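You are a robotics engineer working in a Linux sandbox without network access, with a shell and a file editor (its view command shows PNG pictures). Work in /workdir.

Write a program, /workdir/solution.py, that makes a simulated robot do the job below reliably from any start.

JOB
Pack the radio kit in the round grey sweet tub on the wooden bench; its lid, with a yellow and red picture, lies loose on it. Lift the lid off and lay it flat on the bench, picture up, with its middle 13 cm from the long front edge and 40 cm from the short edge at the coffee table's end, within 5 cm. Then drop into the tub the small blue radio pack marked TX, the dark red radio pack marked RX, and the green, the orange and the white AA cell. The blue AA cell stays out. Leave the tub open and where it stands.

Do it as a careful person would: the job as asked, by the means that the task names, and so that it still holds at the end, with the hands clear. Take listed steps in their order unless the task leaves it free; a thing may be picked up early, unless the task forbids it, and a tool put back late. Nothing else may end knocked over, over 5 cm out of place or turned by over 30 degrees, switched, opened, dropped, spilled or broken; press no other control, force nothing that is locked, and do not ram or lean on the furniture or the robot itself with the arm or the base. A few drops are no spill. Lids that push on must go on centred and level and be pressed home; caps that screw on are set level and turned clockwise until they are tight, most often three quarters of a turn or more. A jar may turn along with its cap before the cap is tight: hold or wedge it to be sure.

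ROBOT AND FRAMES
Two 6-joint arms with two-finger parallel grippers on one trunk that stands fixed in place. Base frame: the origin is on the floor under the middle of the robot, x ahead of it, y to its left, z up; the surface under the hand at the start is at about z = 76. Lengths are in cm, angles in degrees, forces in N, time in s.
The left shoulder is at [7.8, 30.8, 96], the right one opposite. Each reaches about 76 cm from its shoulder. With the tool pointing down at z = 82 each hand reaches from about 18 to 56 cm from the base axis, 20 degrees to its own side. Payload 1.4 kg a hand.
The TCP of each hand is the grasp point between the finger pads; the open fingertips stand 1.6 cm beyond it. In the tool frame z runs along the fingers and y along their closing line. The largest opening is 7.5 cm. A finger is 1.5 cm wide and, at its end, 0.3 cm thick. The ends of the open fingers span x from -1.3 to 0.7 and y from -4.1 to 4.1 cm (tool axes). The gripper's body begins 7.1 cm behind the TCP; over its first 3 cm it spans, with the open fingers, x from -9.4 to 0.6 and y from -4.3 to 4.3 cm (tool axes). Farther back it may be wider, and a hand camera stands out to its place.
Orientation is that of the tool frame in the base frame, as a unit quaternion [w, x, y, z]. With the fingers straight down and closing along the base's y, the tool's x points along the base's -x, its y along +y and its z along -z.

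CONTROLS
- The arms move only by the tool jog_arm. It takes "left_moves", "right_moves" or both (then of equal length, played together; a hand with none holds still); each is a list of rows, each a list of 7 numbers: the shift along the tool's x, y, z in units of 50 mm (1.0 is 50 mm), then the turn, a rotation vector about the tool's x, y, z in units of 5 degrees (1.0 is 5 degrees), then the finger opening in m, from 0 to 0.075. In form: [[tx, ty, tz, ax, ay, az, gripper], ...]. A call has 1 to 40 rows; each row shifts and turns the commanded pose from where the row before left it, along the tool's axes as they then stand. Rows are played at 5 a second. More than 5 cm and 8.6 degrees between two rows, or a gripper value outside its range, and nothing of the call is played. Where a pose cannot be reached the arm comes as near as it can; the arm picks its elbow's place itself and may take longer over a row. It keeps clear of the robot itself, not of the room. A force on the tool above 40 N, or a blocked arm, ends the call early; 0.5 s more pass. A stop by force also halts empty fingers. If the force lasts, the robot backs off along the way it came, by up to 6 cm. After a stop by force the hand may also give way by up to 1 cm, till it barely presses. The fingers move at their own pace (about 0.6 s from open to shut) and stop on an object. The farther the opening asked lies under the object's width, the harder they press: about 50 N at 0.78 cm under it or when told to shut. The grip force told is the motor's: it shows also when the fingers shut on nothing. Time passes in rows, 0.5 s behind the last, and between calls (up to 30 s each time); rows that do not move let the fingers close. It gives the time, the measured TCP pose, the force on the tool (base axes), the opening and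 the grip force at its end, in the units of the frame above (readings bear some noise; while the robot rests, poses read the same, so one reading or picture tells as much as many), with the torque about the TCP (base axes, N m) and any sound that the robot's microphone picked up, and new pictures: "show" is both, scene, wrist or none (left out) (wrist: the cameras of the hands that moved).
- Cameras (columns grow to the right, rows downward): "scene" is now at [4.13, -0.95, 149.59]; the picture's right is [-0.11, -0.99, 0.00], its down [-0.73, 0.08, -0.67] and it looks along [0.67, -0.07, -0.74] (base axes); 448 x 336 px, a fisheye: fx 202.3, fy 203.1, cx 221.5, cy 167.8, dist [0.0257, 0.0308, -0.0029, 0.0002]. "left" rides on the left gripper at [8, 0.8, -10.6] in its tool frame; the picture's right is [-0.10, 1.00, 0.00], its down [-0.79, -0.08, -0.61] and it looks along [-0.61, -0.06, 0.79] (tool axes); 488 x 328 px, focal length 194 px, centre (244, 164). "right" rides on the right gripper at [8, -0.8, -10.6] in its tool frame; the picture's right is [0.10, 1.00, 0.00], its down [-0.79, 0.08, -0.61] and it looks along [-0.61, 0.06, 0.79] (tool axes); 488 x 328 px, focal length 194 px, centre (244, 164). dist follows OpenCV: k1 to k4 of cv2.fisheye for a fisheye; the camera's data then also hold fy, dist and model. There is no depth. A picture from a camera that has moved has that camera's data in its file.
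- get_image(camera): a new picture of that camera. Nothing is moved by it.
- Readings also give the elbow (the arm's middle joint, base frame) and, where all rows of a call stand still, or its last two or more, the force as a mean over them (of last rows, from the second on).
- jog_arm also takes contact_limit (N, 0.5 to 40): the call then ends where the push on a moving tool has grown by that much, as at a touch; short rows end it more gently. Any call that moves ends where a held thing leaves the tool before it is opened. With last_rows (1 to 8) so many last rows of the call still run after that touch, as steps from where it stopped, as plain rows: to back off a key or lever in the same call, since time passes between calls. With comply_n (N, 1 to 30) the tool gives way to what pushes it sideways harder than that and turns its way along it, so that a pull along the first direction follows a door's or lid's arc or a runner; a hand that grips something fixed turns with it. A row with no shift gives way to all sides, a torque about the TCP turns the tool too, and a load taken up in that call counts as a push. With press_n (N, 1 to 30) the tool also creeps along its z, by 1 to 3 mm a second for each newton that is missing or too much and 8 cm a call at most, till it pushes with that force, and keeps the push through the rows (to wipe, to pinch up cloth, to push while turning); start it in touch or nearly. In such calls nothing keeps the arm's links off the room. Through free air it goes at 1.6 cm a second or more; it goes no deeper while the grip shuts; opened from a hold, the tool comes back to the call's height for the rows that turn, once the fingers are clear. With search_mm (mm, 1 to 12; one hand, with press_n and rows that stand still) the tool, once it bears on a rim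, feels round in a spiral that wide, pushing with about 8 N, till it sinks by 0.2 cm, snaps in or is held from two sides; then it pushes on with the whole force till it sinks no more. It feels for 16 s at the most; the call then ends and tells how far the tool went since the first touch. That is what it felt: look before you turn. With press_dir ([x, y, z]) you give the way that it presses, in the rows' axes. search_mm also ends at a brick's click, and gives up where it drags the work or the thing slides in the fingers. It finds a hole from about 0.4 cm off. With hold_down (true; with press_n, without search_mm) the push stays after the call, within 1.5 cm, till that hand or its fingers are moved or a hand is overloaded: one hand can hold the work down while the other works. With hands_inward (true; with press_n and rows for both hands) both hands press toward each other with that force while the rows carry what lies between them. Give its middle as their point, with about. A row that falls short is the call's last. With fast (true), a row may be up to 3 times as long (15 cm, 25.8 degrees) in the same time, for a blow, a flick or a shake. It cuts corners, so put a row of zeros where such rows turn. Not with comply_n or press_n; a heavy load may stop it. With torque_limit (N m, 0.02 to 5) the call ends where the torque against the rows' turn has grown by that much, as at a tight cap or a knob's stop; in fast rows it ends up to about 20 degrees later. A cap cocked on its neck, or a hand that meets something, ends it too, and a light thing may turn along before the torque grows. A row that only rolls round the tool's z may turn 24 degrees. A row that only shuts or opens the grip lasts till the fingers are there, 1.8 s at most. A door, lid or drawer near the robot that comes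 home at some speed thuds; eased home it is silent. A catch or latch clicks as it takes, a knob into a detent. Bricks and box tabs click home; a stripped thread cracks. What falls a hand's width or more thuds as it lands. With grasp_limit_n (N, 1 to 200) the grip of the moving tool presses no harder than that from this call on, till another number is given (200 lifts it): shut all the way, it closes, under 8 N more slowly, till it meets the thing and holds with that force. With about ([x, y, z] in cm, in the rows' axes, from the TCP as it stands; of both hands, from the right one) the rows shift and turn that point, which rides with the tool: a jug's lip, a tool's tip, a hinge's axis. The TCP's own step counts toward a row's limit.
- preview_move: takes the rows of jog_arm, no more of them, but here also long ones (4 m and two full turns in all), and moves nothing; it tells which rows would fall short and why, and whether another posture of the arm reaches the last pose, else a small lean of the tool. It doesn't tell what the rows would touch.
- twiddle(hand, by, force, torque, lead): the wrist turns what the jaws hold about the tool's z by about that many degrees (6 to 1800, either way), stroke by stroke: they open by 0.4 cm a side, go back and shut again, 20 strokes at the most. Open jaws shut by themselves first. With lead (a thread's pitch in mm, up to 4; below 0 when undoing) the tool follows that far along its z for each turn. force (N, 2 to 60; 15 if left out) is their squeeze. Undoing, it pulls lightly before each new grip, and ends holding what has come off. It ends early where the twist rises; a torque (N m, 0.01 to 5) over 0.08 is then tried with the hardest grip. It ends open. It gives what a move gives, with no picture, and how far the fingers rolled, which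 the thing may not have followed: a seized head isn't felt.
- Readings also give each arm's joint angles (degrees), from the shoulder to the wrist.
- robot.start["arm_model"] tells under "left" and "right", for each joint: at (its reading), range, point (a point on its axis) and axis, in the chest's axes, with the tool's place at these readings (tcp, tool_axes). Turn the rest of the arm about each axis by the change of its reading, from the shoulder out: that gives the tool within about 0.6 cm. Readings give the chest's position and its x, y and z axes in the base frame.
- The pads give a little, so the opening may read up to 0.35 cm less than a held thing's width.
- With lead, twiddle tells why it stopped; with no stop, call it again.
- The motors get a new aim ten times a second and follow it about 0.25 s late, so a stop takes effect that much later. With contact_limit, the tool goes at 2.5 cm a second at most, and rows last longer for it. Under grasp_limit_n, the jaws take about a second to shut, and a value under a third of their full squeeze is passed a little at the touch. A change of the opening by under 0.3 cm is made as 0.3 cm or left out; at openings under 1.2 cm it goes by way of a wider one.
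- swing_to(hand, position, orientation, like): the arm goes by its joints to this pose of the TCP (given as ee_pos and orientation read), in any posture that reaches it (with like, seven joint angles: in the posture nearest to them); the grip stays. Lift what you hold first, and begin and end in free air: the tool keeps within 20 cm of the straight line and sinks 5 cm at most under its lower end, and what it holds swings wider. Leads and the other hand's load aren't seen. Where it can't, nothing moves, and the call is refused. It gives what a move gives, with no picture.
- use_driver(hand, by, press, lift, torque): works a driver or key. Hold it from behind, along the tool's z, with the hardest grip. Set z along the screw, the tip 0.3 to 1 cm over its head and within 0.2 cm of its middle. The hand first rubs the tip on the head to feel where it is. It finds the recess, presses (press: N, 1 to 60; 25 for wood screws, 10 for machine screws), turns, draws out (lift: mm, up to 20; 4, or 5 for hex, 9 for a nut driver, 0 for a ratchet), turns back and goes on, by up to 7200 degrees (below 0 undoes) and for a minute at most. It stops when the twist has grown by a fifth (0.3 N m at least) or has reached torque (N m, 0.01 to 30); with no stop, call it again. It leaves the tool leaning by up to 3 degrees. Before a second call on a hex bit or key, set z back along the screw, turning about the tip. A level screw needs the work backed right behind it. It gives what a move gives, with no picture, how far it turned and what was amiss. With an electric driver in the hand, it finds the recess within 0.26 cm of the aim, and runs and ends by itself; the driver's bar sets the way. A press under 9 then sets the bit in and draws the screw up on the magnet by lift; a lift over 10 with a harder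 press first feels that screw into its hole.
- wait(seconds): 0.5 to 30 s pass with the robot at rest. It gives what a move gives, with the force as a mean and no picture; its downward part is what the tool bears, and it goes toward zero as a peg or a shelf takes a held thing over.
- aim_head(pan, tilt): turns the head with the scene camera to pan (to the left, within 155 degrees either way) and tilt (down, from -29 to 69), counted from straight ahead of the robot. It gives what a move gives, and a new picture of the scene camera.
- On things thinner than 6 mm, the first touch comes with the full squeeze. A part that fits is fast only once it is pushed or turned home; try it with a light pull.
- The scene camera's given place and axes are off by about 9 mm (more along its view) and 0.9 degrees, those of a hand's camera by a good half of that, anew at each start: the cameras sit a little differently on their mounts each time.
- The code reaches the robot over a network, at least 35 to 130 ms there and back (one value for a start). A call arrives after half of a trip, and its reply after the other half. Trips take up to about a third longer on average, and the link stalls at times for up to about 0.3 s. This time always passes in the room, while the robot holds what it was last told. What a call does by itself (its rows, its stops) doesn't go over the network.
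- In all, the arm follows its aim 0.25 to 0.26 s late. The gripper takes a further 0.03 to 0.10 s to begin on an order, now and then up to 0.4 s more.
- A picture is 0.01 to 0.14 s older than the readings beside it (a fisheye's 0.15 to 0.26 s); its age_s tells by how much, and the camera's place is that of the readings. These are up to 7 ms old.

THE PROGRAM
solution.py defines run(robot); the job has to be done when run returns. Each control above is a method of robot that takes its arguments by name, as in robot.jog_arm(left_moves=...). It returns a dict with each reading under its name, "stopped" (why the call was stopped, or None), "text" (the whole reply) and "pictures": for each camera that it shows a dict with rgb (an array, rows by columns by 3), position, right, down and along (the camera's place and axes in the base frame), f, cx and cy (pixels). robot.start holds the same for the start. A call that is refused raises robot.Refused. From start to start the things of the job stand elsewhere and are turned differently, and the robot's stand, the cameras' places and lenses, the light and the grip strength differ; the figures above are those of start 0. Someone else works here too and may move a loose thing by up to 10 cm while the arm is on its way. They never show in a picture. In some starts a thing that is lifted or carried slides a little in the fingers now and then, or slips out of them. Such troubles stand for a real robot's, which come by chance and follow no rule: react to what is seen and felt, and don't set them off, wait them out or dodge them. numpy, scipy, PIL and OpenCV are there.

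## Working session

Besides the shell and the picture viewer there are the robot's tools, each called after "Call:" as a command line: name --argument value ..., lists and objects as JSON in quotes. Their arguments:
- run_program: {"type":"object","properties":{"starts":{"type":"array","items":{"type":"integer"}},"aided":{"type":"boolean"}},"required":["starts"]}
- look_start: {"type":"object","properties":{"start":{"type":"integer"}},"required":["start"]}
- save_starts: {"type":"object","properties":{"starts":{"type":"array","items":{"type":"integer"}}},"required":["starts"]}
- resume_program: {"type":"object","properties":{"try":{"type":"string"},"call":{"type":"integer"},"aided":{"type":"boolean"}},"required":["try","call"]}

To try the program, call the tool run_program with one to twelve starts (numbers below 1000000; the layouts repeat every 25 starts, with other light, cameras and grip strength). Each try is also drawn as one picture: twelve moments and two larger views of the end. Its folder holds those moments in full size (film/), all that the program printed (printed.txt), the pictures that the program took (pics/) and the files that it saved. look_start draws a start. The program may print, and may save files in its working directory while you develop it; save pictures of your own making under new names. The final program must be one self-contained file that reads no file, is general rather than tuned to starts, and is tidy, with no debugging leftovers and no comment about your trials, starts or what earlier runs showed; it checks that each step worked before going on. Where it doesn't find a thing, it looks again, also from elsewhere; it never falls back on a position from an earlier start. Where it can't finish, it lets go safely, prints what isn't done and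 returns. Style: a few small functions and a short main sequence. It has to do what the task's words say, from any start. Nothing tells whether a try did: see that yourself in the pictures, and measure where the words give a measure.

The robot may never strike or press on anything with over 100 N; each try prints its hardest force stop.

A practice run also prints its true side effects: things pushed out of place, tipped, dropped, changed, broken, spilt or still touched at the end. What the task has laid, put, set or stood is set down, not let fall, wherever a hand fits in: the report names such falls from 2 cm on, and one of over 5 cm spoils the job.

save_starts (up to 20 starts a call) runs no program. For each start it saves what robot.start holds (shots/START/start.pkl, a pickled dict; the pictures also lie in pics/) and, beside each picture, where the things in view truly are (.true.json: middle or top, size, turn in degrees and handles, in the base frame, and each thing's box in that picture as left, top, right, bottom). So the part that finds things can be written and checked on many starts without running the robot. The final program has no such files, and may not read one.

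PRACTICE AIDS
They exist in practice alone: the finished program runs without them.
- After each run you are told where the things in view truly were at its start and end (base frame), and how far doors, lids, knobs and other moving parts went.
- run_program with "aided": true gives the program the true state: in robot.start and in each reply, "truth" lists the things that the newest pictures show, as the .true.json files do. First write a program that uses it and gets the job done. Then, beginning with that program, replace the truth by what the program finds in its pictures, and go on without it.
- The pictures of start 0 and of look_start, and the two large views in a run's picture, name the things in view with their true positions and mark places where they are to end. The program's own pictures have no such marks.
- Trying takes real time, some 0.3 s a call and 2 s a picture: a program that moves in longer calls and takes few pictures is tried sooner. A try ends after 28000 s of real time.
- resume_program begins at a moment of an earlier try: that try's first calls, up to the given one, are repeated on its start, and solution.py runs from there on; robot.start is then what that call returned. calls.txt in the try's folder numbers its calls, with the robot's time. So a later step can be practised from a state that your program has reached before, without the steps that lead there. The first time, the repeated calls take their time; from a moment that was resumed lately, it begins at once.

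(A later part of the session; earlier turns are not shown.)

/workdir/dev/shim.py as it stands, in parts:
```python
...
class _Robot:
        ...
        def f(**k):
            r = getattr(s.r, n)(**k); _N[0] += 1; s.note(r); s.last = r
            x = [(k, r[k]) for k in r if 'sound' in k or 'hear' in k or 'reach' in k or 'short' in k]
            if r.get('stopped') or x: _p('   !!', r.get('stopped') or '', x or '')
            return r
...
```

```bash
cd /workdir/dev && python led.py 035; grep '!! held' ../runs/035_*/trace.txt; cat mk.sh; wc prog.py
```

```text
035_start110 1 096 096
../runs/035_start107/trace.txt: 48    !! held w 3.27 button -0.0
../runs/035_start107/trace.txt: 70    !! held w 3.23 button -0.0
../runs/035_start107/trace.txt: 92    !! held w 2.67 button -0.0
../runs/035_start107/trace.txt:116    !! held w 3.23 button -0.0
../runs/035_start107/trace.txt:142    !! held w 2.67 button -0.0
../runs/035_start107/trace.txt:176    !! held w 2.67 button -0.0
../runs/035_start110/trace.txt: 64    !! held w 2.7 button -0.0
../runs/035_start110/trace.txt: 85    !! held w 2.67 button -0.0
../runs/035_start110/trace.txt:105    !! held w 2.67 button -0.0
../runs/035_start110/trace.txt:130    !! held w 3.24 button -0.0
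../runs/035_start110/trace.txt:163    !! held w 3.27 button -0.0
../runs/035_start110/trace.txt:187    !! held w 3.24 button -0.0
../runs/035_start111/trace.txt: 46    !! held w 3.22 button -0.0
../runs/035_start111/trace.txt: 66    !! held w 3.26 button -0.0
../runs/035_start111/trace.txt: 89    !! held w 3.24 button -0.0
../runs/035_start111/trace.txt:125    !! held w 3.26 button -0.0
../runs/035_start111/trace.txt:148    !! held w 3.22 button -0.0
../runs/035_start111/trace.txt:172    !! held w 3.2 button -0.0
../runs/035_start112/trace.txt: 46    !! held w 3.25 button -0.0
../runs/035_start112/trace.txt: 75    !! held w 3.22 button -0.0
../runs/035_start112/trace.txt: 98    !! held w 3.25 button -0.0
../runs/035_start112/trace.txt:125    !! held w 3.25 button -0.0
../runs/035_start112/trace.txt:148    !! held w 3.25 button -0.0
../runs/035_start112/trace.txt:171    !! held w 3.25 button -0.0
#!/bin/bash
# mk.sh [final] [extra.py]
cd /workdir/dev
if [ "$1" = final ]; then cp prog.py ../solution.py; else cat prog.py shim.py $1 > ../solution.py; fi
python -c "import ast;ast.parse(open('/workdir/solution.py').read())" && wc -l ../solution.py
  732  4409 34350 prog.py
```

```bash
cd /workdir/dev && cat -n prog.py | sed -n 1,330p
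```

```text
     1	"""Pack the radio kit: lay the tub's lid aside, then put two radio packs and three cells in the tub.
     2	
     3	Lengths are in cm and angles in degrees, in the robot's base frame.
     4	"""
     5	from collections import namedtuple
     6	
     7	import cv2
     8	import numpy as np
     9	from scipy.optimize import least_squares
    10	from scipy.spatial.transform import Rotation
    11	from scipy.stats import siegelslopes
    12	
    13	UP = np.array([0.0, 0.0, 1.0])
    14	BENCH_Z, CARRY_Z = 76.0, 88.0
    15	FRONT_FACE = 1.1  # so much the bench's front face adds to its top in the head camera's view
    16	RIM_Z, RIM_RADIUS = 81.0, 8.6
    17	LID_THICKNESS, PICTURE_RADIUS = 0.5, 7.85
    18	PACK_LENGTH = 9.4
    19	LID_FROM_FRONT, LID_FROM_END, LID_TOLERANCE = 13.0, 40.0, 5.0
    20	LID_BEARING = 45.0  # the hand comes at the lid's overhanging edge this way
    21	
    22	SHOULDERS = {"left": np.array([6.0, 30.0, 96.0]), "right": np.array([6.0, -30.0, 96.0])}
    23	SHOULDER_OFFSET, ARM_LENGTH, WRIST_LENGTH, WRIST_BEND = 2.0, 51.6, 7.4, 97.0
    24	WRIST_IN_TOOL = np.array([-4.35, 0.0, -16.7])
    25	LIGHT_PRESS, TOUCH, GRIP = 4, 16, 25  # N
    26	PARKING = {"left": ((14, 56, 100), 60), "right": ((30, -50, 98), -20)}
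    27	OPEN_TIPS = np.array([[0.5, -3.9, 1.6], [0.5, 3.9, 1.6]])
    28	HEAD_AIMS = [(15, 58), (25, 52), (5, 50)]
    29	TUB_LOOKS = [(4, 89), (3, 90), (0, 93), (7, 92), (2, 96)]  # how far short of the tub's middle, and how high
    30	LOOKOUTS = [(33, -24, 97), (44, -30, 94), (42, -12, 94), (32, -44, 95), (30, -6, 94), (38, 8, 95)]
    31	
    32	# length: of the coloured part. berth: where it is let go, to the left of and short of the tub's middle, and how high.
    33	Item = namedtuple("Item", "name colour is_pack length width height opening berth")
    34	ITEMS = [
    35	    Item("TX pack", "blue", True, 7.3, 3.3, 2.7, 5.0, (3.5, 0.5, 78.3)),
    36	    Item("RX pack", "red", True, 7.3, 3.3, 2.7, 5.0, (-0.7, 0.5, 78.3)),
    37	    Item("green cell", "green", False, 4.4, 1.4, 1.4, 3.4, (-5.3, 0.5, 78.3)),
    38	    Item("orange cell", "orange", False, 4.4, 1.4, 1.4, 3.4, (-3.9, 0.5, 78.9)),
    39	    Item("white cell", "grey", False, 4.4, 1.4, 1.4, 3.4, (-4.6, 0.5, 79.7)),
    40	]
    41	
    42	# The map onto which pictures are laid as if seen from above.
    43	GRID = 0.15
    44	MAP = np.array([15.0, -75.0]) + GRID * np.indices((400, 1080)).transpose(1, 2, 0)
    45	
    46	
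    47	class Trouble(Exception):
    48	    """The job cannot go on."""
    49	
    50	
    51	# ---------------------------------------------------------------- geometry
    52	
    53	def unit(bearing):
    54	    return np.array([np.cos(np.radians(bearing)), np.sin(np.radians(bearing)), 0.0])
    55	
    56	
    57	def bearing_of(vector):
    58	    return np.degrees(np.arctan2(vector[1], vector[0]))
    59	
    60	
    61	def apart(a, b):
    62	    """Level distance between two points."""
    63	    return np.hypot(a[0] - b[0], a[1] - b[1])
    64	
    65	
    66	def at(point, z):
    67	    return np.array([point[0], point[1], z])
    68	
    69	
    70	def aligned(line, bearing):
    71	    """The direction along this line that is nearest to the bearing."""
    72	    return bearing + (line - bearing + 90) % 180 - 90
    73	
    74	
    75	def turn(axis, angle):
    76	    return Rotation.from_rotvec(np.radians(angle) * np.asarray(axis, float)).as_matrix()
    77	
    78	
    79	def downward(yaw, lean=0.0):
    80	    """Tool axes with the fingers down, leaning forward along the yaw and closing across it."""
    81	    return turn(UP, yaw) @ turn([0, 1, 0], 180 - lean)
    82	
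    83	
    84	def sideways(pitch):
    85	    """Tool axes for the lid: one finger above the other, pointing down by the pitch."""
    86	    along = turn(unit(LID_BEARING + 90), pitch) @ unit(LID_BEARING)
    87	    across = unit(LID_BEARING - 90)
    88	    return np.c_[across, np.cross(along, across), along]
    89	
    90	
    91	# ---------------------------------------------------------------- seeing
    92	
    93	class View:
    94	    """A picture with its camera, sorted into colours that are judged against the bench's wood."""
    95	
    96	    def __init__(self, picture):
    97	        self.position = np.array(picture["position"])
    98	        self.axes = np.array([picture[key] for key in ("right", "down", "along")])
    99	        self.focal = np.array([picture["f"], picture.get("fy", picture["f"])])
   100	        self.middle = np.array([picture["cx"], picture["cy"]])
   101	        self.fisheye = picture.get("dist")
   102	        rgb = cv2.GaussianBlur(picture["rgb"].astype("f4"), (0, 0), 0.7) + 4
   103	        red, yellow = np.log(rgb[..., 0] / rgb[..., 1]), np.log(rgb[..., 1] / rgb[..., 2])
   104	        light = rgb.max(axis=2)
   105	        wood = (light > 100) & (light < 252) & (red > 0.03) & (red < 0.4) & (yellow > 0.18) & (yellow < 0.55)
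   106	        if wood.sum() > 500:
   107	            red, yellow = red - np.median(red[wood]) + 0.17, yellow - np.median(yellow[wood]) + 0.32
   108	        self.light = light = light / np.median(light[wood] if wood.any() else light)
   109	        brown = (red > -0.05) & (red < 0.36) & (yellow > 0.19) & (yellow - red < 0.33)
   110	        self.masks = {
   111	            "wood": brown & (light > 0.3),
   112	            "bare": brown & (light > np.where(yellow > 0.25, 0.14, 0.3)),  # wood, also in deep shade
   113	            "grey": (abs(red) < 0.18) & (abs(yellow - 0.02) < 0.17) & (light > 0.3),
   114	            "blue": (red + yellow < np.where(light < 0.35, -0.08, -0.2)) & (yellow < 0),
   115	            "red": (red - yellow > 0.17) & (red > 0.15) & (yellow < 0.3) & (light < 0.75),
   116	            "green": (red < -0.15) & (yellow > 0.15),
   117	            "orange": (red > 0.25) & (red + yellow > 0.88) & (yellow > red),
   118	            "warm": ((yellow > 0.17) | (red > 0.25)) & (light > 0.45),
   119	            "gaudy": ((yellow - red > 0.35) | (red > 0.33)) & (light > 0.55),
   120	        }
   121	        self.masks["tinted"] = self.masks["blue"] | self.masks["red"]
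   122	
   123	    def pixels(self, points):
   124	        local = (points - self.position) @ self.axes.T
   125	        if self.fisheye is None:
   126	            scale = 1 / np.maximum(local[..., 2], 1e-3)
   127	        else:
   128	            radius = np.hypot(local[..., 0], local[..., 1]) + 1e-9
   129	            angle = np.arctan2(radius, local[..., 2])
   130	            scale = angle * np.polyval([*self.fisheye[::-1], 1], angle ** 2) / radius
   131	        return self.middle + self.focal * local[..., :2] * scale[..., None]
   132	
   133	    def rays(self, pixels):
   134	        """Unit sight lines through pixels of a hand camera."""
   135	        rays = np.c_[(pixels - self.middle) / self.focal, np.ones(len(pixels))] @ self.axes
   136	        return rays / np.linalg.norm(rays, axis=1, keepdims=True)
   137	
   138	    def sample(self, image, points):
   139	        """The image's values at a grid of points."""
   140	        return cv2.remap(image.astype("f4"), self.pixels(points).astype("f4"), None, cv2.INTER_LINEAR)
   141	
   142	    def from_above(self, z, image):
   143	        """The image laid onto the map at height z."""
   144	        return self.sample(image, np.dstack([MAP, np.full(MAP.shape[:2], z)]))
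   145	
   146	    def areas(self, z, *colours):
   147	        """Where these colours lie on the map at height z."""
   148	        layers = self.from_above(z, np.dstack([self.masks[colour] for colour in colours]))
   149	        return np.moveaxis(np.atleast_3d(layers) > 0.5, -1, 0).astype("u1", order="C")
   150	
   151	
   152	class Bench:
   153	    """The bench's front corner at the coffee table's end, and the directions of its edges."""
   154	
   155	    def __init__(self, corner, slope):
   156	        self.corner = corner
   157	        self.axes = np.array([[1.0, -slope], [-slope, -1.0]]) / np.hypot(1, slope)
   158	        self.lid_goal = at(corner + np.array([LID_FROM_FRONT, LID_FROM_END]) @ self.axes, BENCH_Z)
   159	
   160	    def holds(self, points, margin=0.0):
   161	        """Whether points lie over the free front strip of the bench."""
   162	        depth, along = np.moveaxis((points[..., :2] - self.corner) @ self.axes.T, -1, 0)
   163	        return (depth > -margin) & (depth < 32 + margin) & (along > -margin) & (along < 120 + margin)
   164	
   165	
   166	def disc(radius):
   167	    size = 2 * round(radius / GRID) + 1
   168	    return cv2.getStructuringElement(cv2.MORPH_ELLIPSE, (size, size))
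   169	
   170	
   171	def opened(mask, radius):
   172	    """The mask without its parts that are narrower than a disc of that radius."""
   173	    return cv2.morphologyEx(mask, cv2.MORPH_OPEN, disc(radius))
   174	
   175	
   176	def closed(mask, radius):
   177	    """The mask with its gaps filled that are narrower than a disc of that radius."""
   178	    return cv2.morphologyEx(mask, cv2.MORPH_CLOSE, disc(radius))
   179	
   180	
   181	def outlines(mask):
   182	    return cv2.findContours(mask.astype("u1"), cv2.RETR_EXTERNAL, cv2.CHAIN_APPROX_NONE)[0]
   183	
   184	
   185	def find_bench(view):
   186	    """The bench, from the head camera. The coffee table is at its left end."""
   187	    wood, = view.areas(BENCH_Z, "wood")
   188	    found = outlines(opened(wood, 2.0))
   189	    if not found:
   190	        return None
   191	    top = cv2.fillPoly(np.zeros(wood.shape, "u1"), [max(found, key=cv2.contourArea)], 1)
   192	    xs, ys = MAP[:, 0, 0], MAP[0, :, 1]
   193	    columns = top.sum(axis=0) * GRID > 15
   194	    if columns.sum() * GRID < 70:
   195	        return None
   196	    slope, front = siegelslopes(xs[top.argmax(axis=0)][columns][::5] + FRONT_FACE, ys[columns][::5])
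   197	    depth = xs - front - slope * ys[columns].max()
   198	    rows = (depth > 4) & (depth < 22)
   199	    if not rows.any() or abs(slope) > 0.2:
   200	        return None
   201	    end = np.median(ys[::-1][top[rows, ::-1].argmax(axis=1)] + slope * depth[rows])
   202	    return Bench(np.array([front + slope * end, end]), slope) if end < ys[-1] - 3 else None
   203	
   204	
   205	def find_rings(view, region, z, rings, least):
   206	    """The place in that region of the map that best fits rings of (colour, inner radius, outer radius, weight)."""
   207	    score = 0
   208	    for colour, inner, outer, weight in rings:
   209	        reach = np.arange(-round(outer / GRID), round(outer / GRID) + 1) * GRID
   210	        radius = np.hypot(*np.meshgrid(reach, reach))
   211	        ring = ((radius >= inner) & (radius <= outer)).astype("f4")
   212	        score += weight * cv2.filter2D(view.from_above(z, view.masks[colour]), -1, ring / ring.sum())
   213	    best = np.unravel_index((score * region).argmax(), score.shape)
   214	    return at(MAP[best], z) if score[best] > least else None
   215	
   216	
   217	def find_lid(view, bench, z):
   218	    """A gaudy picture within a grey ring, from the head camera."""
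   219	    rings = [("gaudy", 0, 6, 1), ("gaudy", 8, 11, -1), ("grey", 8.1, 9.3, 0.5), ("grey", 6, 7.5, -0.5)]
   220	    return find_rings(view, bench.holds(MAP), z, rings, 0.45)
   221	
   222	
   223	def find_tub(view, near):
   224	    """The open tub near that place: a grey wall with wood around it and none inside."""
   225	    rings = [("wood", 0, RIM_RADIUS - 0.5, -1), ("grey", RIM_RADIUS - 2, RIM_RADIUS, 1),
   226	             ("wood", RIM_RADIUS, RIM_RADIUS + 1.5, 1)]
   227	    return find_rings(view, np.linalg.norm(MAP - near[:2], axis=2) < 14, RIM_Z, rings, 0.8)
   228	
   229	
   230	def circle_mask(view, middle, radius):
   231	    """The pixels within a level circle."""
   232	    ring = view.pixels(np.array([middle + radius * unit(angle) for angle in range(0, 360, 10)]))
   233	    return cv2.fillConvexPoly(np.zeros(view.light.shape, "u1"), cv2.convexHull(ring.clip(-2000, 2000).astype("i4")), 1)
   234	
   235	
   236	def fit_circle(view, edge, guess, radius, tcp):
   237	    """Middle of a level circle near the guess through a hand camera's edge pixels. The hand's tilt is fitted along."""
   238	    if len(edge) < 40:
   239	        return None
   240	    rays = np.array([view.rays(edge + step) for step in ((0, 0), (1, 0), (0, 1))])
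   241	
   242	    def misfit(change):
   243	        tilt = turn([*change[3:], 0], 1)
   244	        sights, eye = rays @ tilt.T, tcp + tilt @ (view.position - tcp) - guess - change[:3]
   245	        spokes = eye[2] * sights[..., :2] - sights[..., 2:] * eye[:2]
   246	        off = np.linalg.norm(spokes, axis=2) + radius * sights[..., 2]
   247	        return off[0] / (np.hypot(*(off[1:] - off[0])) + 1e-9), spokes[0]
   248	
   249	    def cost(change, slack):
   250	        off = misfit(change)[0]
   251	        return np.r_[np.sign(off) * np.sqrt(np.log1p((off / slack) ** 2) * 100 / len(off)), change / [5, 5, 1, 4, 4]]
   252	
   253	    change = np.zeros(5)
   254	    for slack in (12, 4, 1.5):
   255	        change = least_squares(cost, change, args=(slack,)).x
   256	    off, spokes = misfit(change)
   257	    close = abs(off) < 2
   258	    sectors = len(set(bearing_of(spokes[close].T) // 10))
   259	    good = sectors >= 20 and close.sum() > (off > 2).sum() and abs(change[2]) < 4 and np.hypot(*change[3:]) < 12
   260	    return guess + change[:3] if good else None
   261	
   262	
   263	def fit_lid(view, guess, tcp):
   264	    """The middle of the lid's top from a hand camera, by the outline of its picture."""
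   265	    near = cv2.dilate(circle_mask(view, guess, PICTURE_RADIUS + 6), np.ones((31, 31), "u1"))
   266	    patches = cv2.morphologyEx(near & view.masks["warm"], cv2.MORPH_OPEN, np.ones((3, 3), "u1"))
   267	    labels = cv2.connectedComponents(patches)[1]
   268	    votes = labels[view.masks["gaudy"] & (labels > 0)]
   269	    if not len(votes):
   270	        return None
   271	    edge = outlines(labels == np.bincount(votes).argmax())[0][::2, 0]
   272	    uncut = cv2.erode(near, np.ones((7, 7), "u1"), borderValue=0)[edge[:, 1], edge[:, 0]] > 0
   273	    return fit_circle(view, edge[uncut], guess, PICTURE_RADIUS, tcp)
   274	
   275	
   276	def fit_rim(view, near, tcp):
   277	    """The middle of the tub's rim from a hand camera, by where its grey inside meets the wood."""
   278	    guess = find_tub(view, near)
   279	    if guess is None:
   280	        return None
   281	    grey, wood = (cv2.morphologyEx(view.masks[colour].astype("u1"), cv2.MORPH_OPEN, np.ones((3, 3), "u1"))
   282	                  for colour in ("grey", "wood"))
   283	    border = (grey > cv2.erode(grey, None)) & (cv2.dilate(wood, np.ones((7, 7), "u1")) > 0)
   284	    band = circle_mask(view, guess, RIM_RADIUS + 3) > circle_mask(view, guess, RIM_RADIUS - 2.5)
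   285	    return fit_circle(view, np.argwhere(border & band)[::2, ::-1], guess, RIM_RADIUS, tcp)
   286	
   287	
   288	def find_item(view, item, tub):
   289	    """Patches that look like the item lying on the wood, as (middle, bearing of its length), the best first."""
   290	    z = BENCH_Z + item.height / 2
   291	    patch, grey, wood, bare = view.areas(z, item.colour, "grey", "wood", "bare")
   292	    tinted, = view.areas(z, "tinted")
   293	    light = view.from_above(z, view.light)
   294	    off_rim = np.linalg.norm(MAP - tub[:2], axis=2) - RIM_RADIUS
   295	    wall = np.zeros_like(grey)
   296	    if item.colour == "grey":  # its dimmer mirror image belongs to the tub's wall
   297	        wall |= grey & (light < 0.66 * cv2.dilate(light * grey, disc(2.5))) & (off_rim < 4)
   298	    wall |= cv2.dilate(opened(grey & ~wall, 1.8), disc(GRID)) & (off_rim < 8)
   299	    patch = opened(patch & ~wall, GRID)
   300	    if item.is_pack:  # its lettering belongs to it, its narrow plug does not
   301	        patch = opened(closed(patch | (cv2.dilate(patch, disc(0.6)) & grey & ~wall), 1.0), 0.9)
   302	    found = []
   303	    for outline in outlines(closed(patch, 0.45)):
   304	        if not 0.3 < cv2.contourArea(outline) * GRID ** 2 / (item.length * item.width) < 3:
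   305	            continue
   306	        body = cv2.fillConvexPoly(np.zeros_like(patch), cv2.convexHull(outline), 1)
   307	        inside, around = body > 0, cv2.dilate(body, disc(1.3)) > cv2.dilate(body, disc(0.3))
   308	        middle, on_wood = at(MAP[inside].mean(axis=0), z), (bare | wall)[around].mean()
   309	        spread, directions = np.linalg.eigh(np.cov(MAP[inside].T))
   310	        width, length = np.sqrt(13 * spread)
   311	        misfit = np.hypot(np.log(length / item.length), np.log(width / item.width))
   312	        shaped = misfit < (0.45 if item.is_pack else 0.7) and length > 1.6 * width
   313	        grazing = apart(middle, view.position) > 3 * (view.position[2] - z)
   314	        if not shaped or grazing or on_wood < 0.54 or not wood[around].any():
   315	            continue
   316	        if not item.is_pack:
   317	            shaded_wood, usual_wood = np.percentile(light[around & (wood > 0)], [25, 50])
   318	            capped = light[(inside | around) & (light > 0)].min() < 0.6 * usual_wood
   319	            white = np.percentile(light[inside], 75) > 0.97 * shaded_wood and tinted[inside | around].mean() < 0.02
   320	            if not capped or (item.colour == "grey" and not white):
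   321	                continue
   322	        found.append((misfit - on_wood, middle, bearing_of(directions[:, 1])))
   323	    return [place[1:] for place in sorted(found, key=lambda place: place[0])]
   324	
   325	
   326	def pack_middle(view, middle, yaw):
   327	    """A pack's middle with its plug, from that of its coloured part. Fingers there are clear of its power button."""
   328	    back, across = np.mgrid[2.5:7.0:GRID, -1:1:GRID][..., None]
   329	    strip = at(middle, BENCH_Z + 0.3) - back * unit(yaw) + across * unit(yaw + 90)
   330	    beyond_end = view.sample(view.masks["bare"], strip).mean(axis=1) > 0.85
```

```bash
cd /workdir/dev && cat -n prog.py | sed -n 330,732p; cat led.py
```

```text
   330	    beyond_end = view.sample(view.masks["bare"], strip).mean(axis=1) > 0.85
   331	    return middle + (PACK_LENGTH / 2 - back[beyond_end].min()) * unit(yaw) if beyond_end.any() else middle
   332	
   333	
   334	def shows_in_tub(view, item, tub):
   335	    """Whether a hand camera above the tub sees the item's colour through its opening."""
   336	    patch, tinted = view.areas(BENCH_Z + 1.5, item.colour, "tinted")
   337	    patch &= view.from_above(BENCH_Z + 1.5, circle_mask(view, tub, RIM_RADIUS - 0.5)) > 0.5
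   338	    patch &= np.linalg.norm(MAP - tub[:2], axis=2) < RIM_RADIUS
   339	    if item.colour == "grey" and patch.any():  # brighter than the tub around it, and not a pack's lettering
   340	        light = view.from_above(BENCH_Z + 1.5, view.light)
   341	        shade = np.maximum(cv2.dilate(cv2.erode(light * patch, disc(0.9)), disc(3)), np.median(light[patch > 0]))
   342	        patch &= (light > 1.3 * shade) & (closed(opened(tinted, GRID), 1.0) == 0)
   343	    return any(cv2.contourArea(outline) * GRID ** 2 > 0.9 for outline in outlines(opened(patch, 0.3)))
   344	
   345	
   346	def find_lens(picture, light, tcp, axes):
   347	    """The hand camera's place in the tool frame, from where the open fingertips show dark in the image 'light'."""
   348	    view, sums = View(picture), np.zeros((3, 4))
   349	    for tip, (u, v) in zip(OPEN_TIPS, view.pixels(tcp + OPEN_TIPS @ axes.T).astype(int)):
   350	        window = cv2.GaussianBlur(light, (0, 0), 0.7)[v - 35:v + 50, u - 40:u + 40]
   351	        dark = window < (np.percentile(window[-8:], 10) + np.median(window[:15])) / 2
   352	        if not dark[-1].any():
   353	            return None
   354	        labels = cv2.connectedComponents(dark.astype("u1"))[1]
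   355	        rows, columns = np.nonzero(labels == np.bincount(labels[-1][dark[-1]]).argmax())
   356	        pixel = [columns[rows <= rows.min() + 1].mean() + u - 40, rows.min() + v - 35]
   357	        ray = view.rays(np.array([pixel]))[0] @ axes
   358	        across = np.eye(3) - np.outer(ray, ray)
   359	        sums += np.c_[across, across @ tip]
   360	    lens = np.linalg.solve(sums[:, :3], sums[:, 3])
   361	    rays_meet = np.linalg.norm(across @ (tip - lens)) < 0.2
   362	    return lens if rays_meet and np.linalg.norm(lens - (view.position - tcp) @ axes) < 3 else None
   363	
   364	
   365	# ---------------------------------------------------------------- moving
   366	
   367	class Hand:
   368	    """One arm, moved from its measured pose, since the soft joints leave it short of the command."""
   369	
   370	    def __init__(self, robot, side):
   371	        self.robot, self.side = robot, side
   372	        self.opening, self.lens = 7.5, None
   373	        self.read(robot.start)
   374	
   375	    def read(self, reply):
   376	        w, *xyz = reply[self.side + "_orientation"]
   377	        self.axes = Rotation.from_quat([*xyz, w]).as_matrix()
   378	        self.tcp = np.array(reply[self.side + "_ee_pos"])
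   379	        self.width = reply[self.side + "_gripper_width"]
   380	
   381	    def rows_to(self, tcp, axes, step):
   382	        shift, spin = tcp - self.tcp, Rotation.from_matrix(self.axes.T @ axes).as_rotvec(degrees=True)
   383	        count = int(min(max(np.linalg.norm(shift) / step, np.linalg.norm(spin) / min(4 * step, 8)), 38)) + 1
   384	        grip = self.opening / 100
   385	        rows = [[*shift @ self.axes @ turn(spin, k / count) / count / 5, *spin / count / 5, grip] for k in range(count)]
   386	        return np.array(rows + [[0] * 6 + [grip]]).tolist()
   387	
   388	    def move(self, tcp=None, axes=None, opening=None, step=3.0, within=None, **options):
   389	        """Go straight there, correcting till it is within that distance. False if it is blocked or stays short."""
   390	        tcp = self.tcp if tcp is None else np.array(tcp, float)
   391	        axes = self.axes if axes is None else axes
   392	        self.opening = self.opening if opening is None else opening
   393	        for _ in range(5):
   394	            reply = self.robot.jog_arm(**{self.side + "_moves": self.rows_to(tcp, axes, step)}, **options)
   395	            self.read(reply)
   396	            if reply["stopped"] and "left the tool" not in reply["stopped"]:
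   397	                return False
   398	            cut_short = reply["stopped"] or any("out of reach" in key for key in reply)
   399	            if not cut_short and (within is None or np.linalg.norm(self.tcp - tcp) < within):
   400	                return True
   401	        return np.linalg.norm(self.tcp - tcp) < 2 * (within or 0.5)
   402	
   403	    def press(self, seconds):
   404	        """Creep along the fingers till they bear lightly on something."""
   405	        rows = [[0] * 6 + [self.opening / 100]] * (5 * seconds)
   406	        self.read(self.robot.jog_arm(**{self.side + "_moves": rows}, press_n=LIGHT_PRESS))
   407	
   408	    def bearing(self, point):
   409	        return bearing_of(point - SHOULDERS[self.side])
   410	
   411	    def reaches(self, tcp, axes):
   412	        """Whether the arm is long enough for this pose and its wrist bends far enough."""
   413	        wrist = tcp + axes @ WRIST_IN_TOOL - SHOULDERS[self.side]
   414	        outward = unit(bearing_of(wrist))
   415	        dip = np.arctan2(-axes[2, 2], axes[:, 2] @ outward)
   416	        x, z = wrist @ outward - SHOULDER_OFFSET - WRIST_LENGTH * np.cos(dip), wrist[2] + WRIST_LENGTH * np.sin(dip)
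   417	        stretch = np.hypot(x, z) / ARM_LENGTH
   418	        return stretch < 0.975 and np.degrees(np.arctan2(z, x) - np.arccos(stretch) + dip) < WRIST_BEND
   419	
   420	    def overhand(self, point, yaw, gap=0.0, lean=20.0):
   421	        """Tool axes for coming at the point from that gap above it.
   422	
   423	        The lean keeps the fingers' slanted backs off the tub's rim. It is less near the trunk,
   424	        and the hand leans outward too where it would not reach otherwise.
   425	        """
   426	        lean = min(lean, max(3 * (apart(point, SHOULDERS[self.side]) - 24), 6))
   427	        for outward in range(0, 36, 2):
   428	            axes = turn(unit(self.bearing(point) + 90), -outward) @ downward(yaw, lean)
   429	            if self.reaches(point, axes) and self.reaches(point - gap * axes[:, 2], axes):
   430	                break
   431	        return axes
   432	
   433	    def rise(self, ahead=0.0):
   434	        """Up to the carrying height and that far ahead, but inward as far as the arm needs."""
   435	        if self.tcp[2] < CARRY_Z - 1.5:
   436	            top = at(self.tcp + ahead * unit(0), CARRY_Z)
   437	            ways = [top - inward * unit(self.bearing(top)) for inward in range(15)]
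   438	            self.move(next((way for way in ways if self.reaches(way, self.axes)), top), step=2, within=1.2)
   439	
   440	    def set_down(self, tcp, axes):
   441	        """Lower the held thing till it is there or touches something, and let it go."""
   442	        self.move(at(tcp, RIM_Z + 1), axes, step=0.6)
   443	        self.move(tcp, axes, step=0.6, contact_limit=TOUCH)
   444	        self.move(opening=min(self.width + 1.1, 7.5))
   445	
   446	    def park(self):
   447	        self.rise()
   448	        place, yaw = PARKING[self.side]
   449	        self.move(place, downward(yaw))
   450	
   451	    def holds(self, *widths):
   452	        """Whether the shut fingers have stopped on something of about these widths."""
   453	        return self.opening == 0 and max(min(widths) - 0.6, 0.15) < self.width < max(widths) + 0.6
   454	
   455	    def picture(self):
   456	        return self.robot.get_image(camera=self.side)["pictures"][self.side]
   457	
   458	    def look(self):
   459	        return View({**self.picture(), "position": self.tcp + self.axes @ self.lens})
   460	
   461	
   462	def calibrate(hand):
   463	    """Find the hand camera's true place. Of several pictures the brightest pixels leave only the fingers dark."""
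   464	    light = hand.robot.start["pictures"][hand.side]["rgb"].max(axis=2)
   465	    for shift in ((0, 0, 0), (-2, 10, -4), (4, 20, -6)):
   466	        place, yaw = PARKING[hand.side]
   467	        hand.move(np.add(place, shift), downward(yaw), opening=7.5)
   468	        picture = hand.picture()
   469	        light = np.maximum(light, picture["rgb"].max(axis=2))
   470	        hand.lens = find_lens(picture, light.astype("f4"), hand.tcp, hand.axes)
   471	        if hand.lens is not None:
   472	            return
   473	    hand.lens = (picture["position"] - hand.tcp) @ hand.axes
   474	
   475	
   476	# ---------------------------------------------------------------- the lid
   477	
   478	def overview(robot, home=None):
   479	    """The bench, the lid and the tub as the head camera sees them.
   480	
   481	    home is where the lid first lay. The tub is None while the lid lies on it.
   482	    """
   483	    for pan, tilt in HEAD_AIMS:
   484	        view = View(robot.aim_head(pan=pan, tilt=tilt)["pictures"]["scene"])
   485	        bench = find_bench(view)
   486	        lid = None if bench is None else find_lid(view, bench, RIM_Z + LID_THICKNESS)
   487	        if lid is None:
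   488	            continue
   489	        if home is None or apart(lid, home) < RIM_RADIUS:
   490	            return bench, lid, None
   491	        lid, tub = find_lid(view, bench, BENCH_Z + LID_THICKNESS), find_tub(view, home)
   492	        if lid is not None:
   493	            return bench, lid, home if tub is None else tub
   494	    raise Trouble("the bench and the lid are not in view")
   495	
   496	
   497	def sight_lid(hand, guess):
   498	    """The middle of the lid's top, as the hand finds it from just before the pinch."""
   499	    way, lid = unit(LID_BEARING), None
   500	    hand.move(guess - 14 * way + 13 * UP, sideways(50), opening=4)
   501	    for height, pitch in ((10, 38), (7, 30), (8, 34)):
   502	        hand.move(guess - 13.5 * way + height * UP, sideways(pitch), step=2)
   503	        seen = fit_lid(hand.look(), at(guess, RIM_Z + LID_THICKNESS), hand.tcp)
   504	        if seen is not None:
   505	            if lid is not None and apart(seen, lid) < 1.5:
   506	                return seen
   507	            guess = lid = seen
   508	    return lid
   509	
   510	
   511	def lift_lid(hand, lid):
   512	    """Slip one finger under the overhang, tip the lid up to the fingers' slope, pinch it and lift it off."""
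   513	    way = unit(LID_BEARING)
   514	    for back, height, pitch, opening, step, within in (
   515	            (12.5, 1.2, 28, 4.0, 1.5, 0.4), (9.5, 0.0, 28, 4.0, 1.0, 0.3), (7.8, -0.2, 28, 4.0, 1.0, 0.3),
   516	            (7.7, 1.4, 25, 2.1, 0.5, 0.4), (7.4, 3.2, 21, 1.5, 0.5, 0.4), (7.0, 4.8, 18, 1.5, 0.5, 0.4),
   517	            (7.0, 7.0, 18, 0.0, 0.8, None)):
   518	        if not hand.move(lid - back * way + height * UP, sideways(pitch), opening, step, within):
   519	            hand.move(lid - 12.5 * way + UP, sideways(28), opening=4, step=0.6)
   520	            return False
   521	    hand.move(lid - 7.1 * way + 10 * UP, sideways(18), step=1, within=1.0)
   522	    return hand.holds(LID_THICKNESS)
   523	
   524	
   525	def lay_lid(hand, goal):
   526	    """Set the held lid's far edge on the bench, lower its near edge on one finger and draw the finger out."""
   527	    way, axes = unit(LID_BEARING), sideways(42)
   528	    hand.move(goal - 7.1 * way + 15 * UP, sideways(22), step=2)
   529	    hand.move(goal - 7.1 * way + 10.5 * UP, sideways(24), step=1, within=0.6)
   530	    if not hand.holds(LID_THICKNESS):
   531	        return
   532	    hand.move(goal - 7.1 * way + 7.0 * UP, sideways(24), step=0.7)
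   533	    hand.move(opening=2.5)
   534	    low = goal - 7.7 * way + 0.6 * UP - axes @ [0, 1.75, 1.6]
   535	    hand.move(low, axes, opening=3.5, step=0.7)
   536	    hand.move(low - 4 * way + 0.3 * UP, axes, step=0.7, within=0.8)
   537	
   538	
   539	def withdraw(hand):
   540	    """From the sideways pose back to parking."""
   541	    hand.move(at(hand.tcp, 93), sideways(42))
   542	    hand.move((34, -10, 97), downward(20, 20))
   543	    hand.park()
   544	
   545	
   546	def slide_lid(hand, lid, goal):
   547	    """Press lightly on the lid's middle and slide it to the goal."""
   548	    above = at(lid, RIM_Z + 3.5)
   549	    axes = hand.overhand(above, hand.bearing(lid), lean=0)
   550	    hand.move(above + 7 * UP, hand.overhand(above + 7 * UP, hand.bearing(lid), lean=0), opening=2)
   551	    if hand.move(above, axes, step=2, within=0.8):
   552	        hand.press(seconds=5)
   553	        hand.move(hand.tcp + at(goal - lid, 0), axes, step=0.6, press_n=LIGHT_PRESS)
   554	    hand.park()
   555	
   556	
   557	def set_lid_aside(robot, left, right, home=None):
   558	    """Bring the lid to its place, off the tub or from where it has got to. Gives the last overview."""
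   559	    bench, lid, tub = overview(robot, home)
   560	    home = lid if home is None else home
   561	    for _ in range(6):
   562	        if tub is None:
   563	            seen = sight_lid(right, lid)
   564	            if seen is not None and lift_lid(right, seen):
   565	                lay_lid(right, at(seen + bench.lid_goal - lid, BENCH_Z + 0.7 * (seen[2] - lid[2])))
   566	            withdraw(right)
   567	        elif apart(lid, bench.lid_goal) > LID_TOLERANCE / 2:
   568	            slide_lid(left, lid, bench.lid_goal)
   569	        else:
   570	            break
   571	        bench, lid, tub = overview(robot, home)
   572	    if tub is None or apart(lid, bench.lid_goal) > LID_TOLERANCE:
   573	        raise Trouble("the lid does not get to its place")
   574	    return bench, lid, tub
   575	
   576	
   577	# ---------------------------------------------------------------- the kit
   578	
   579	class Tub:
   580	    """The open tub, as the hand finds it from where it lets things go."""
   581	
   582	    def __init__(self, hand, guess):
   583	        self.hand, self.middle, self.yaw = hand, guess, hand.bearing(guess)
   584	        hand.move(opening=0)
   585	        self.look()
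   586	
   587	    def look(self):
   588	        """Look in from above and find the rim anew. Gives the view."""
   589	        hand = self.hand
   590	        for short, z in TUB_LOOKS:
   591	            place = at(self.middle - short * unit(self.yaw), z)
   592	            hand.move(place, hand.overhand(place, self.yaw), step=2.5)
   593	            view = hand.look()
   594	            seen = fit_rim(view, self.middle, hand.tcp)
   595	            if seen is not None:
   596	                shift, self.middle = apart(seen, self.middle), seen
   597	                if shift < 3:
   598	                    return view
   599	        raise Trouble("the hand camera does not find the tub")
   600	
   601	    def contains(self, item):
   602	        return shows_in_tub(self.look(), item, self.middle)
   603	
   604	    def clearance(self, point, opening):
   605	        """The shift that keeps open fingers above this point outside the rim."""
   606	        lack = RIM_RADIUS + opening / 2 + 1.7 - apart(point, self.middle)
   607	        return np.clip(lack, 0, 3) * unit(bearing_of(point - self.middle))
   608	
   609	
   610	def close_in(hand, item, tub, middle, yaw):
   611	    """Come down on the item, looking at each step. Gives its place, or None if it is not where it was."""
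   612	    gaps = [12.0, 7.5, 4.8] if item.is_pack else [12.0, 7.0, 4.0]
   613	    for gap in gaps + gaps[-1:] * 2:
   614	        axes = hand.overhand(middle, yaw, gap)
   615	        hover = middle - gap * axes[:, 2] + tub.clearance(middle, item.opening)
   616	        if not hand.move(hover, axes, item.opening, step=gap / 4, within=gap / 12):
   617	            return None
   618	        view = hand.look()
   619	        seen = [place for place in find_item(view, item, tub.middle) if apart(place[0], middle) < 0.8 * gap - 1.5]
   620	        if not seen:
   621	            return None
   622	        off, (middle, line) = apart(seen[0][0], middle), seen[0]
   623	        turned, yaw = aligned(line, yaw) - yaw, aligned(line, yaw)
   624	        if gap == gaps[-1] and off < 0.6 and abs(turned) < 8:
   625	            break
   626	    return pack_middle(view, middle, yaw) if item.is_pack else middle, yaw
   627	
   628	
   629	def locate(hand, item, tub, bench, lookout):
   630	    """Look for the item from the lookout and close in on it. Gives its place, or None."""
   631	    hand.rise()
   632	    hand.move(lookout, hand.overhand(np.array(lookout), hand.bearing(lookout), lean=0), opening=0)
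   633	    places = [(middle, line) for middle, line in find_item(hand.look(), item, tub.middle)
   634	              if bench.holds(middle, margin=5) and apart(middle, tub.middle) > 7 and apart(middle, bench.lid_goal) > 12]
   635	    for middle, line in places[:2]:
   636	        place = close_in(hand, item, tub, middle, aligned(line, hand.bearing(middle)))
   637	        if place is not None:
   638	            return place
   639	        hand.rise()
   640	    return None
   641	
   642	
   643	def grasp(hand, item, tub, middle, yaw, deeper):
   644	    """Take the item: a pack by its upper half, a cell with the fingertips down at the bench."""
   645	    axes = hand.overhand(middle, yaw, gap=4.5)
   646	
   647	    def place(opening, height):
   648	        lowest = min((axes @ [x, y * opening / 2, 1.6])[2] for x in (-0.7, 0.7) for y in (-1, 1))
   649	        return middle + axes[:, 2] * (BENCH_Z + height - lowest - middle[2]) / axes[2, 2]
   650	
   651	    aside = tub.clearance(middle, item.opening)
   652	    if aside.any():  # come in from the side, below the rim
   653	        hover = place(item.opening, (item.height + RIM_Z - BENCH_Z) / 2)
   654	        hand.move(hover + aside, axes, step=0.6, within=0.4)
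   655	        hand.move(hover, axes, step=0.4, within=0.4)
   656	    if item.is_pack:
   657	        reached = hand.move(place(item.opening, 0.7 - deeper), axes, step=0.6, within=0.5)
   658	    else:
   659	        reached = (hand.move(place(item.opening, 0.5), axes, step=0.6, within=0.4)
   660	                   and hand.move(place(2.2, -0.35 - deeper), axes, opening=2.2, step=0.4))
   661	    if reached:
   662	        hand.move(opening=0, grasp_limit_n=GRIP)
   663	    if not hand.holds(item.width, item.height):
   664	        hand.move(opening=item.opening)
   665	    elif middle[0] < tub.middle[0] - 5 and abs(middle[1] - tub.middle[1]) > RIM_RADIUS + 5:
   666	        hand.move(hand.tcp + 2.5 * UP, step=1)  # leave the bench's edge while the item is still low
   667	        hand.rise(ahead=tub.middle[0] - 3 - middle[0])
   668	    hand.rise()
   669	    return hand.holds(item.width, item.height)
   670	
   671	
   672	def put_in(hand, item, tub):
   673	    """Lower the held item to its berth in the tub and let it go, unless it is lost on the way."""
   674	    tub.look()
   675	    left, short, z = item.berth
   676	    berth = at(tub.middle + left * unit(tub.yaw + 90) - short * unit(tub.yaw), z)
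   677	    axes = hand.overhand(at(berth, 85), tub.yaw)
   678	    tcp = berth - axes[:, 2] * (1.2 if item.is_pack else 0.7)
   679	    hand.move(at(tcp, 85), axes, step=1.5, within=0.4)
   680	    if hand.holds(item.width, item.height):
   681	        hand.set_down(tcp, axes)
   682	    hand.rise()
   683	
   684	
   685	def pack(hand, item, tub, bench):
   686	    """Get one item into the tub, trying again if it is moved, missed or lost."""
   687	    misses = unseen = 0
   688	    for lookout in LOOKOUTS * 3:
   689	        place = locate(hand, item, tub, bench, lookout)
   690	        unseen = unseen + 1 if place is None else 0
   691	        if unseen > len(LOOKOUTS):
   692	            break
   693	        if place is None:
   694	            continue
   695	        if not grasp(hand, item, tub, *place, deeper=0.3 * min(misses, 2)):
   696	            misses += 1
   697	            continue
   698	        put_in(hand, item, tub)
   699	        if tub.contains(item):
   700	            return True
   701	    return tub.contains(item)
   702	
   703	
   704	# ---------------------------------------------------------------- the job
   705	
   706	def let_go(hand):
   707	    """Lower what the hand may still hold before opening, then park."""
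   708	    if hand.opening == 0 and hand.width > 0.15:
   709	        hand.set_down(at(hand.tcp, BENCH_Z + 3), hand.axes)
   710	    hand.park()
   711	
   712	
   713	def run(robot):
   714	    left, right = Hand(robot, "left"), Hand(robot, "right")
   715	    todo = ["lid", *(item.name for item in ITEMS), "last check of the lid"]
   716	    try:
   717	        left.park()
   718	        calibrate(right)
   719	        bench, lid, tub = set_lid_aside(robot, left, right)
   720	        todo.remove("lid")
   721	        tub = Tub(right, tub)
   722	        for item in ITEMS * 2:
   723	            if item.name in todo and pack(right, item, tub, bench):
   724	                todo.remove(item.name)
   725	        right.park()
   726	        set_lid_aside(robot, left, right, home=tub.middle)
   727	        todo.remove("last check of the lid")
   728	    except (Trouble, robot.Refused) as trouble:
   729	        print("Stopped:", trouble)
   730	        let_go(right)
   731	        let_go(left)
   732	    print("Not done: " + ", ".join(todo) if todo else "The kit is packed and the lid lies at its place.")
# led.py NNN... : small bright green-white glows near the middle of hand pictures
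import sys,glob,cv2,numpy as np
ims=[]
def packish(w):
    b,g,r=np.log(w+4.).transpose(2,0,1);return (((r-2*g+b>.2)&(r-g>.15)&(g-b<.2))|(b-r>.3)).mean()>.06
for r in sys.argv[1:]:
  for d in sorted(glob.glob(f'/workdir/runs/{r}*')):
    hits=[]
    for f in sorted(glob.glob(d+'/pics/*_right.png'))[3:]:
        im=cv2.imread(f).astype(int)[20:190,170:330];b,g,rr=im[...,0],im[...,1],im[...,2]
        m=((g>150)&(g-rr>18)&(g-b>8)).astype('u1');n,l,st,c=cv2.connectedComponentsWithStats(m)
        green=cv2.connectedComponentsWithStats(((g-rr>15)&(g-b>5)).astype('u1'))
        for k in range(1,n):
            x,y=c[k].astype(int);a=green[2][green[1][l==k][0],4]
            if 2<=st[k,4] and a<110 and packish(im[max(y-9,0):y+10,max(x-9,0):x+10]) and 25<x<135 and y<140:hits.append((f,x,y))
    if hits:
        print(d.split('/')[-1],len(hits),hits[0][0][-13:-10],hits[-1][0][-13:-10]);f,x,y=hits[len(hits)//2];im=cv2.imread(f)[20:190,170:330].copy();cv2.circle(im,(int(x),int(y)),12,(0,0,255));cv2.putText(im,d.split('/')[-1]+' %d'%len(hits),(2,12),0,.4,(0,0,255));ims.append(im)
if ims:
    while len(ims)%10:ims.append(ims[0]*0)
    cv2.imwrite('/tmp/m1.png',np.vstack([np.hstack(ims[k:k+10]) for k in range(0,len(ims),10)]))
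```

```bash
cd /workdir/dev && python - <<'E'
import cv2,glob,numpy as np
fs=sorted(glob.glob('../runs/035_start110/pics/*_right.png'))
i=[k for k,f in enumerate(fs) if f.endswith('096_right.png')][0]
ims=[cv2.imread(f) for f in fs[i-2:i+2]]
print(fs[i-2:i+2])
m=cv2.imread('/tmp/m1.png')[:,:160]
m=cv2.resize(m,(488*2,int(170*488*2/160)))[:500]
cv2.imwrite('/tmp/m3.png',np.vstack([np.hstack(ims[:2]),np.hstack(ims[2:])]))
cv2.imwrite('/tmp/m4.png',cv2.resize(cv2.imread('/tmp/m1.png')[:,:160],None,fx=4,fy=4))
E
```

```text
['../runs/035_start110/pics/091_right.png', '../runs/035_start110/pics/094_right.png', '../runs/035_start110/pics/096_right.png', '../runs/035_start110/pics/098_right.png']
```

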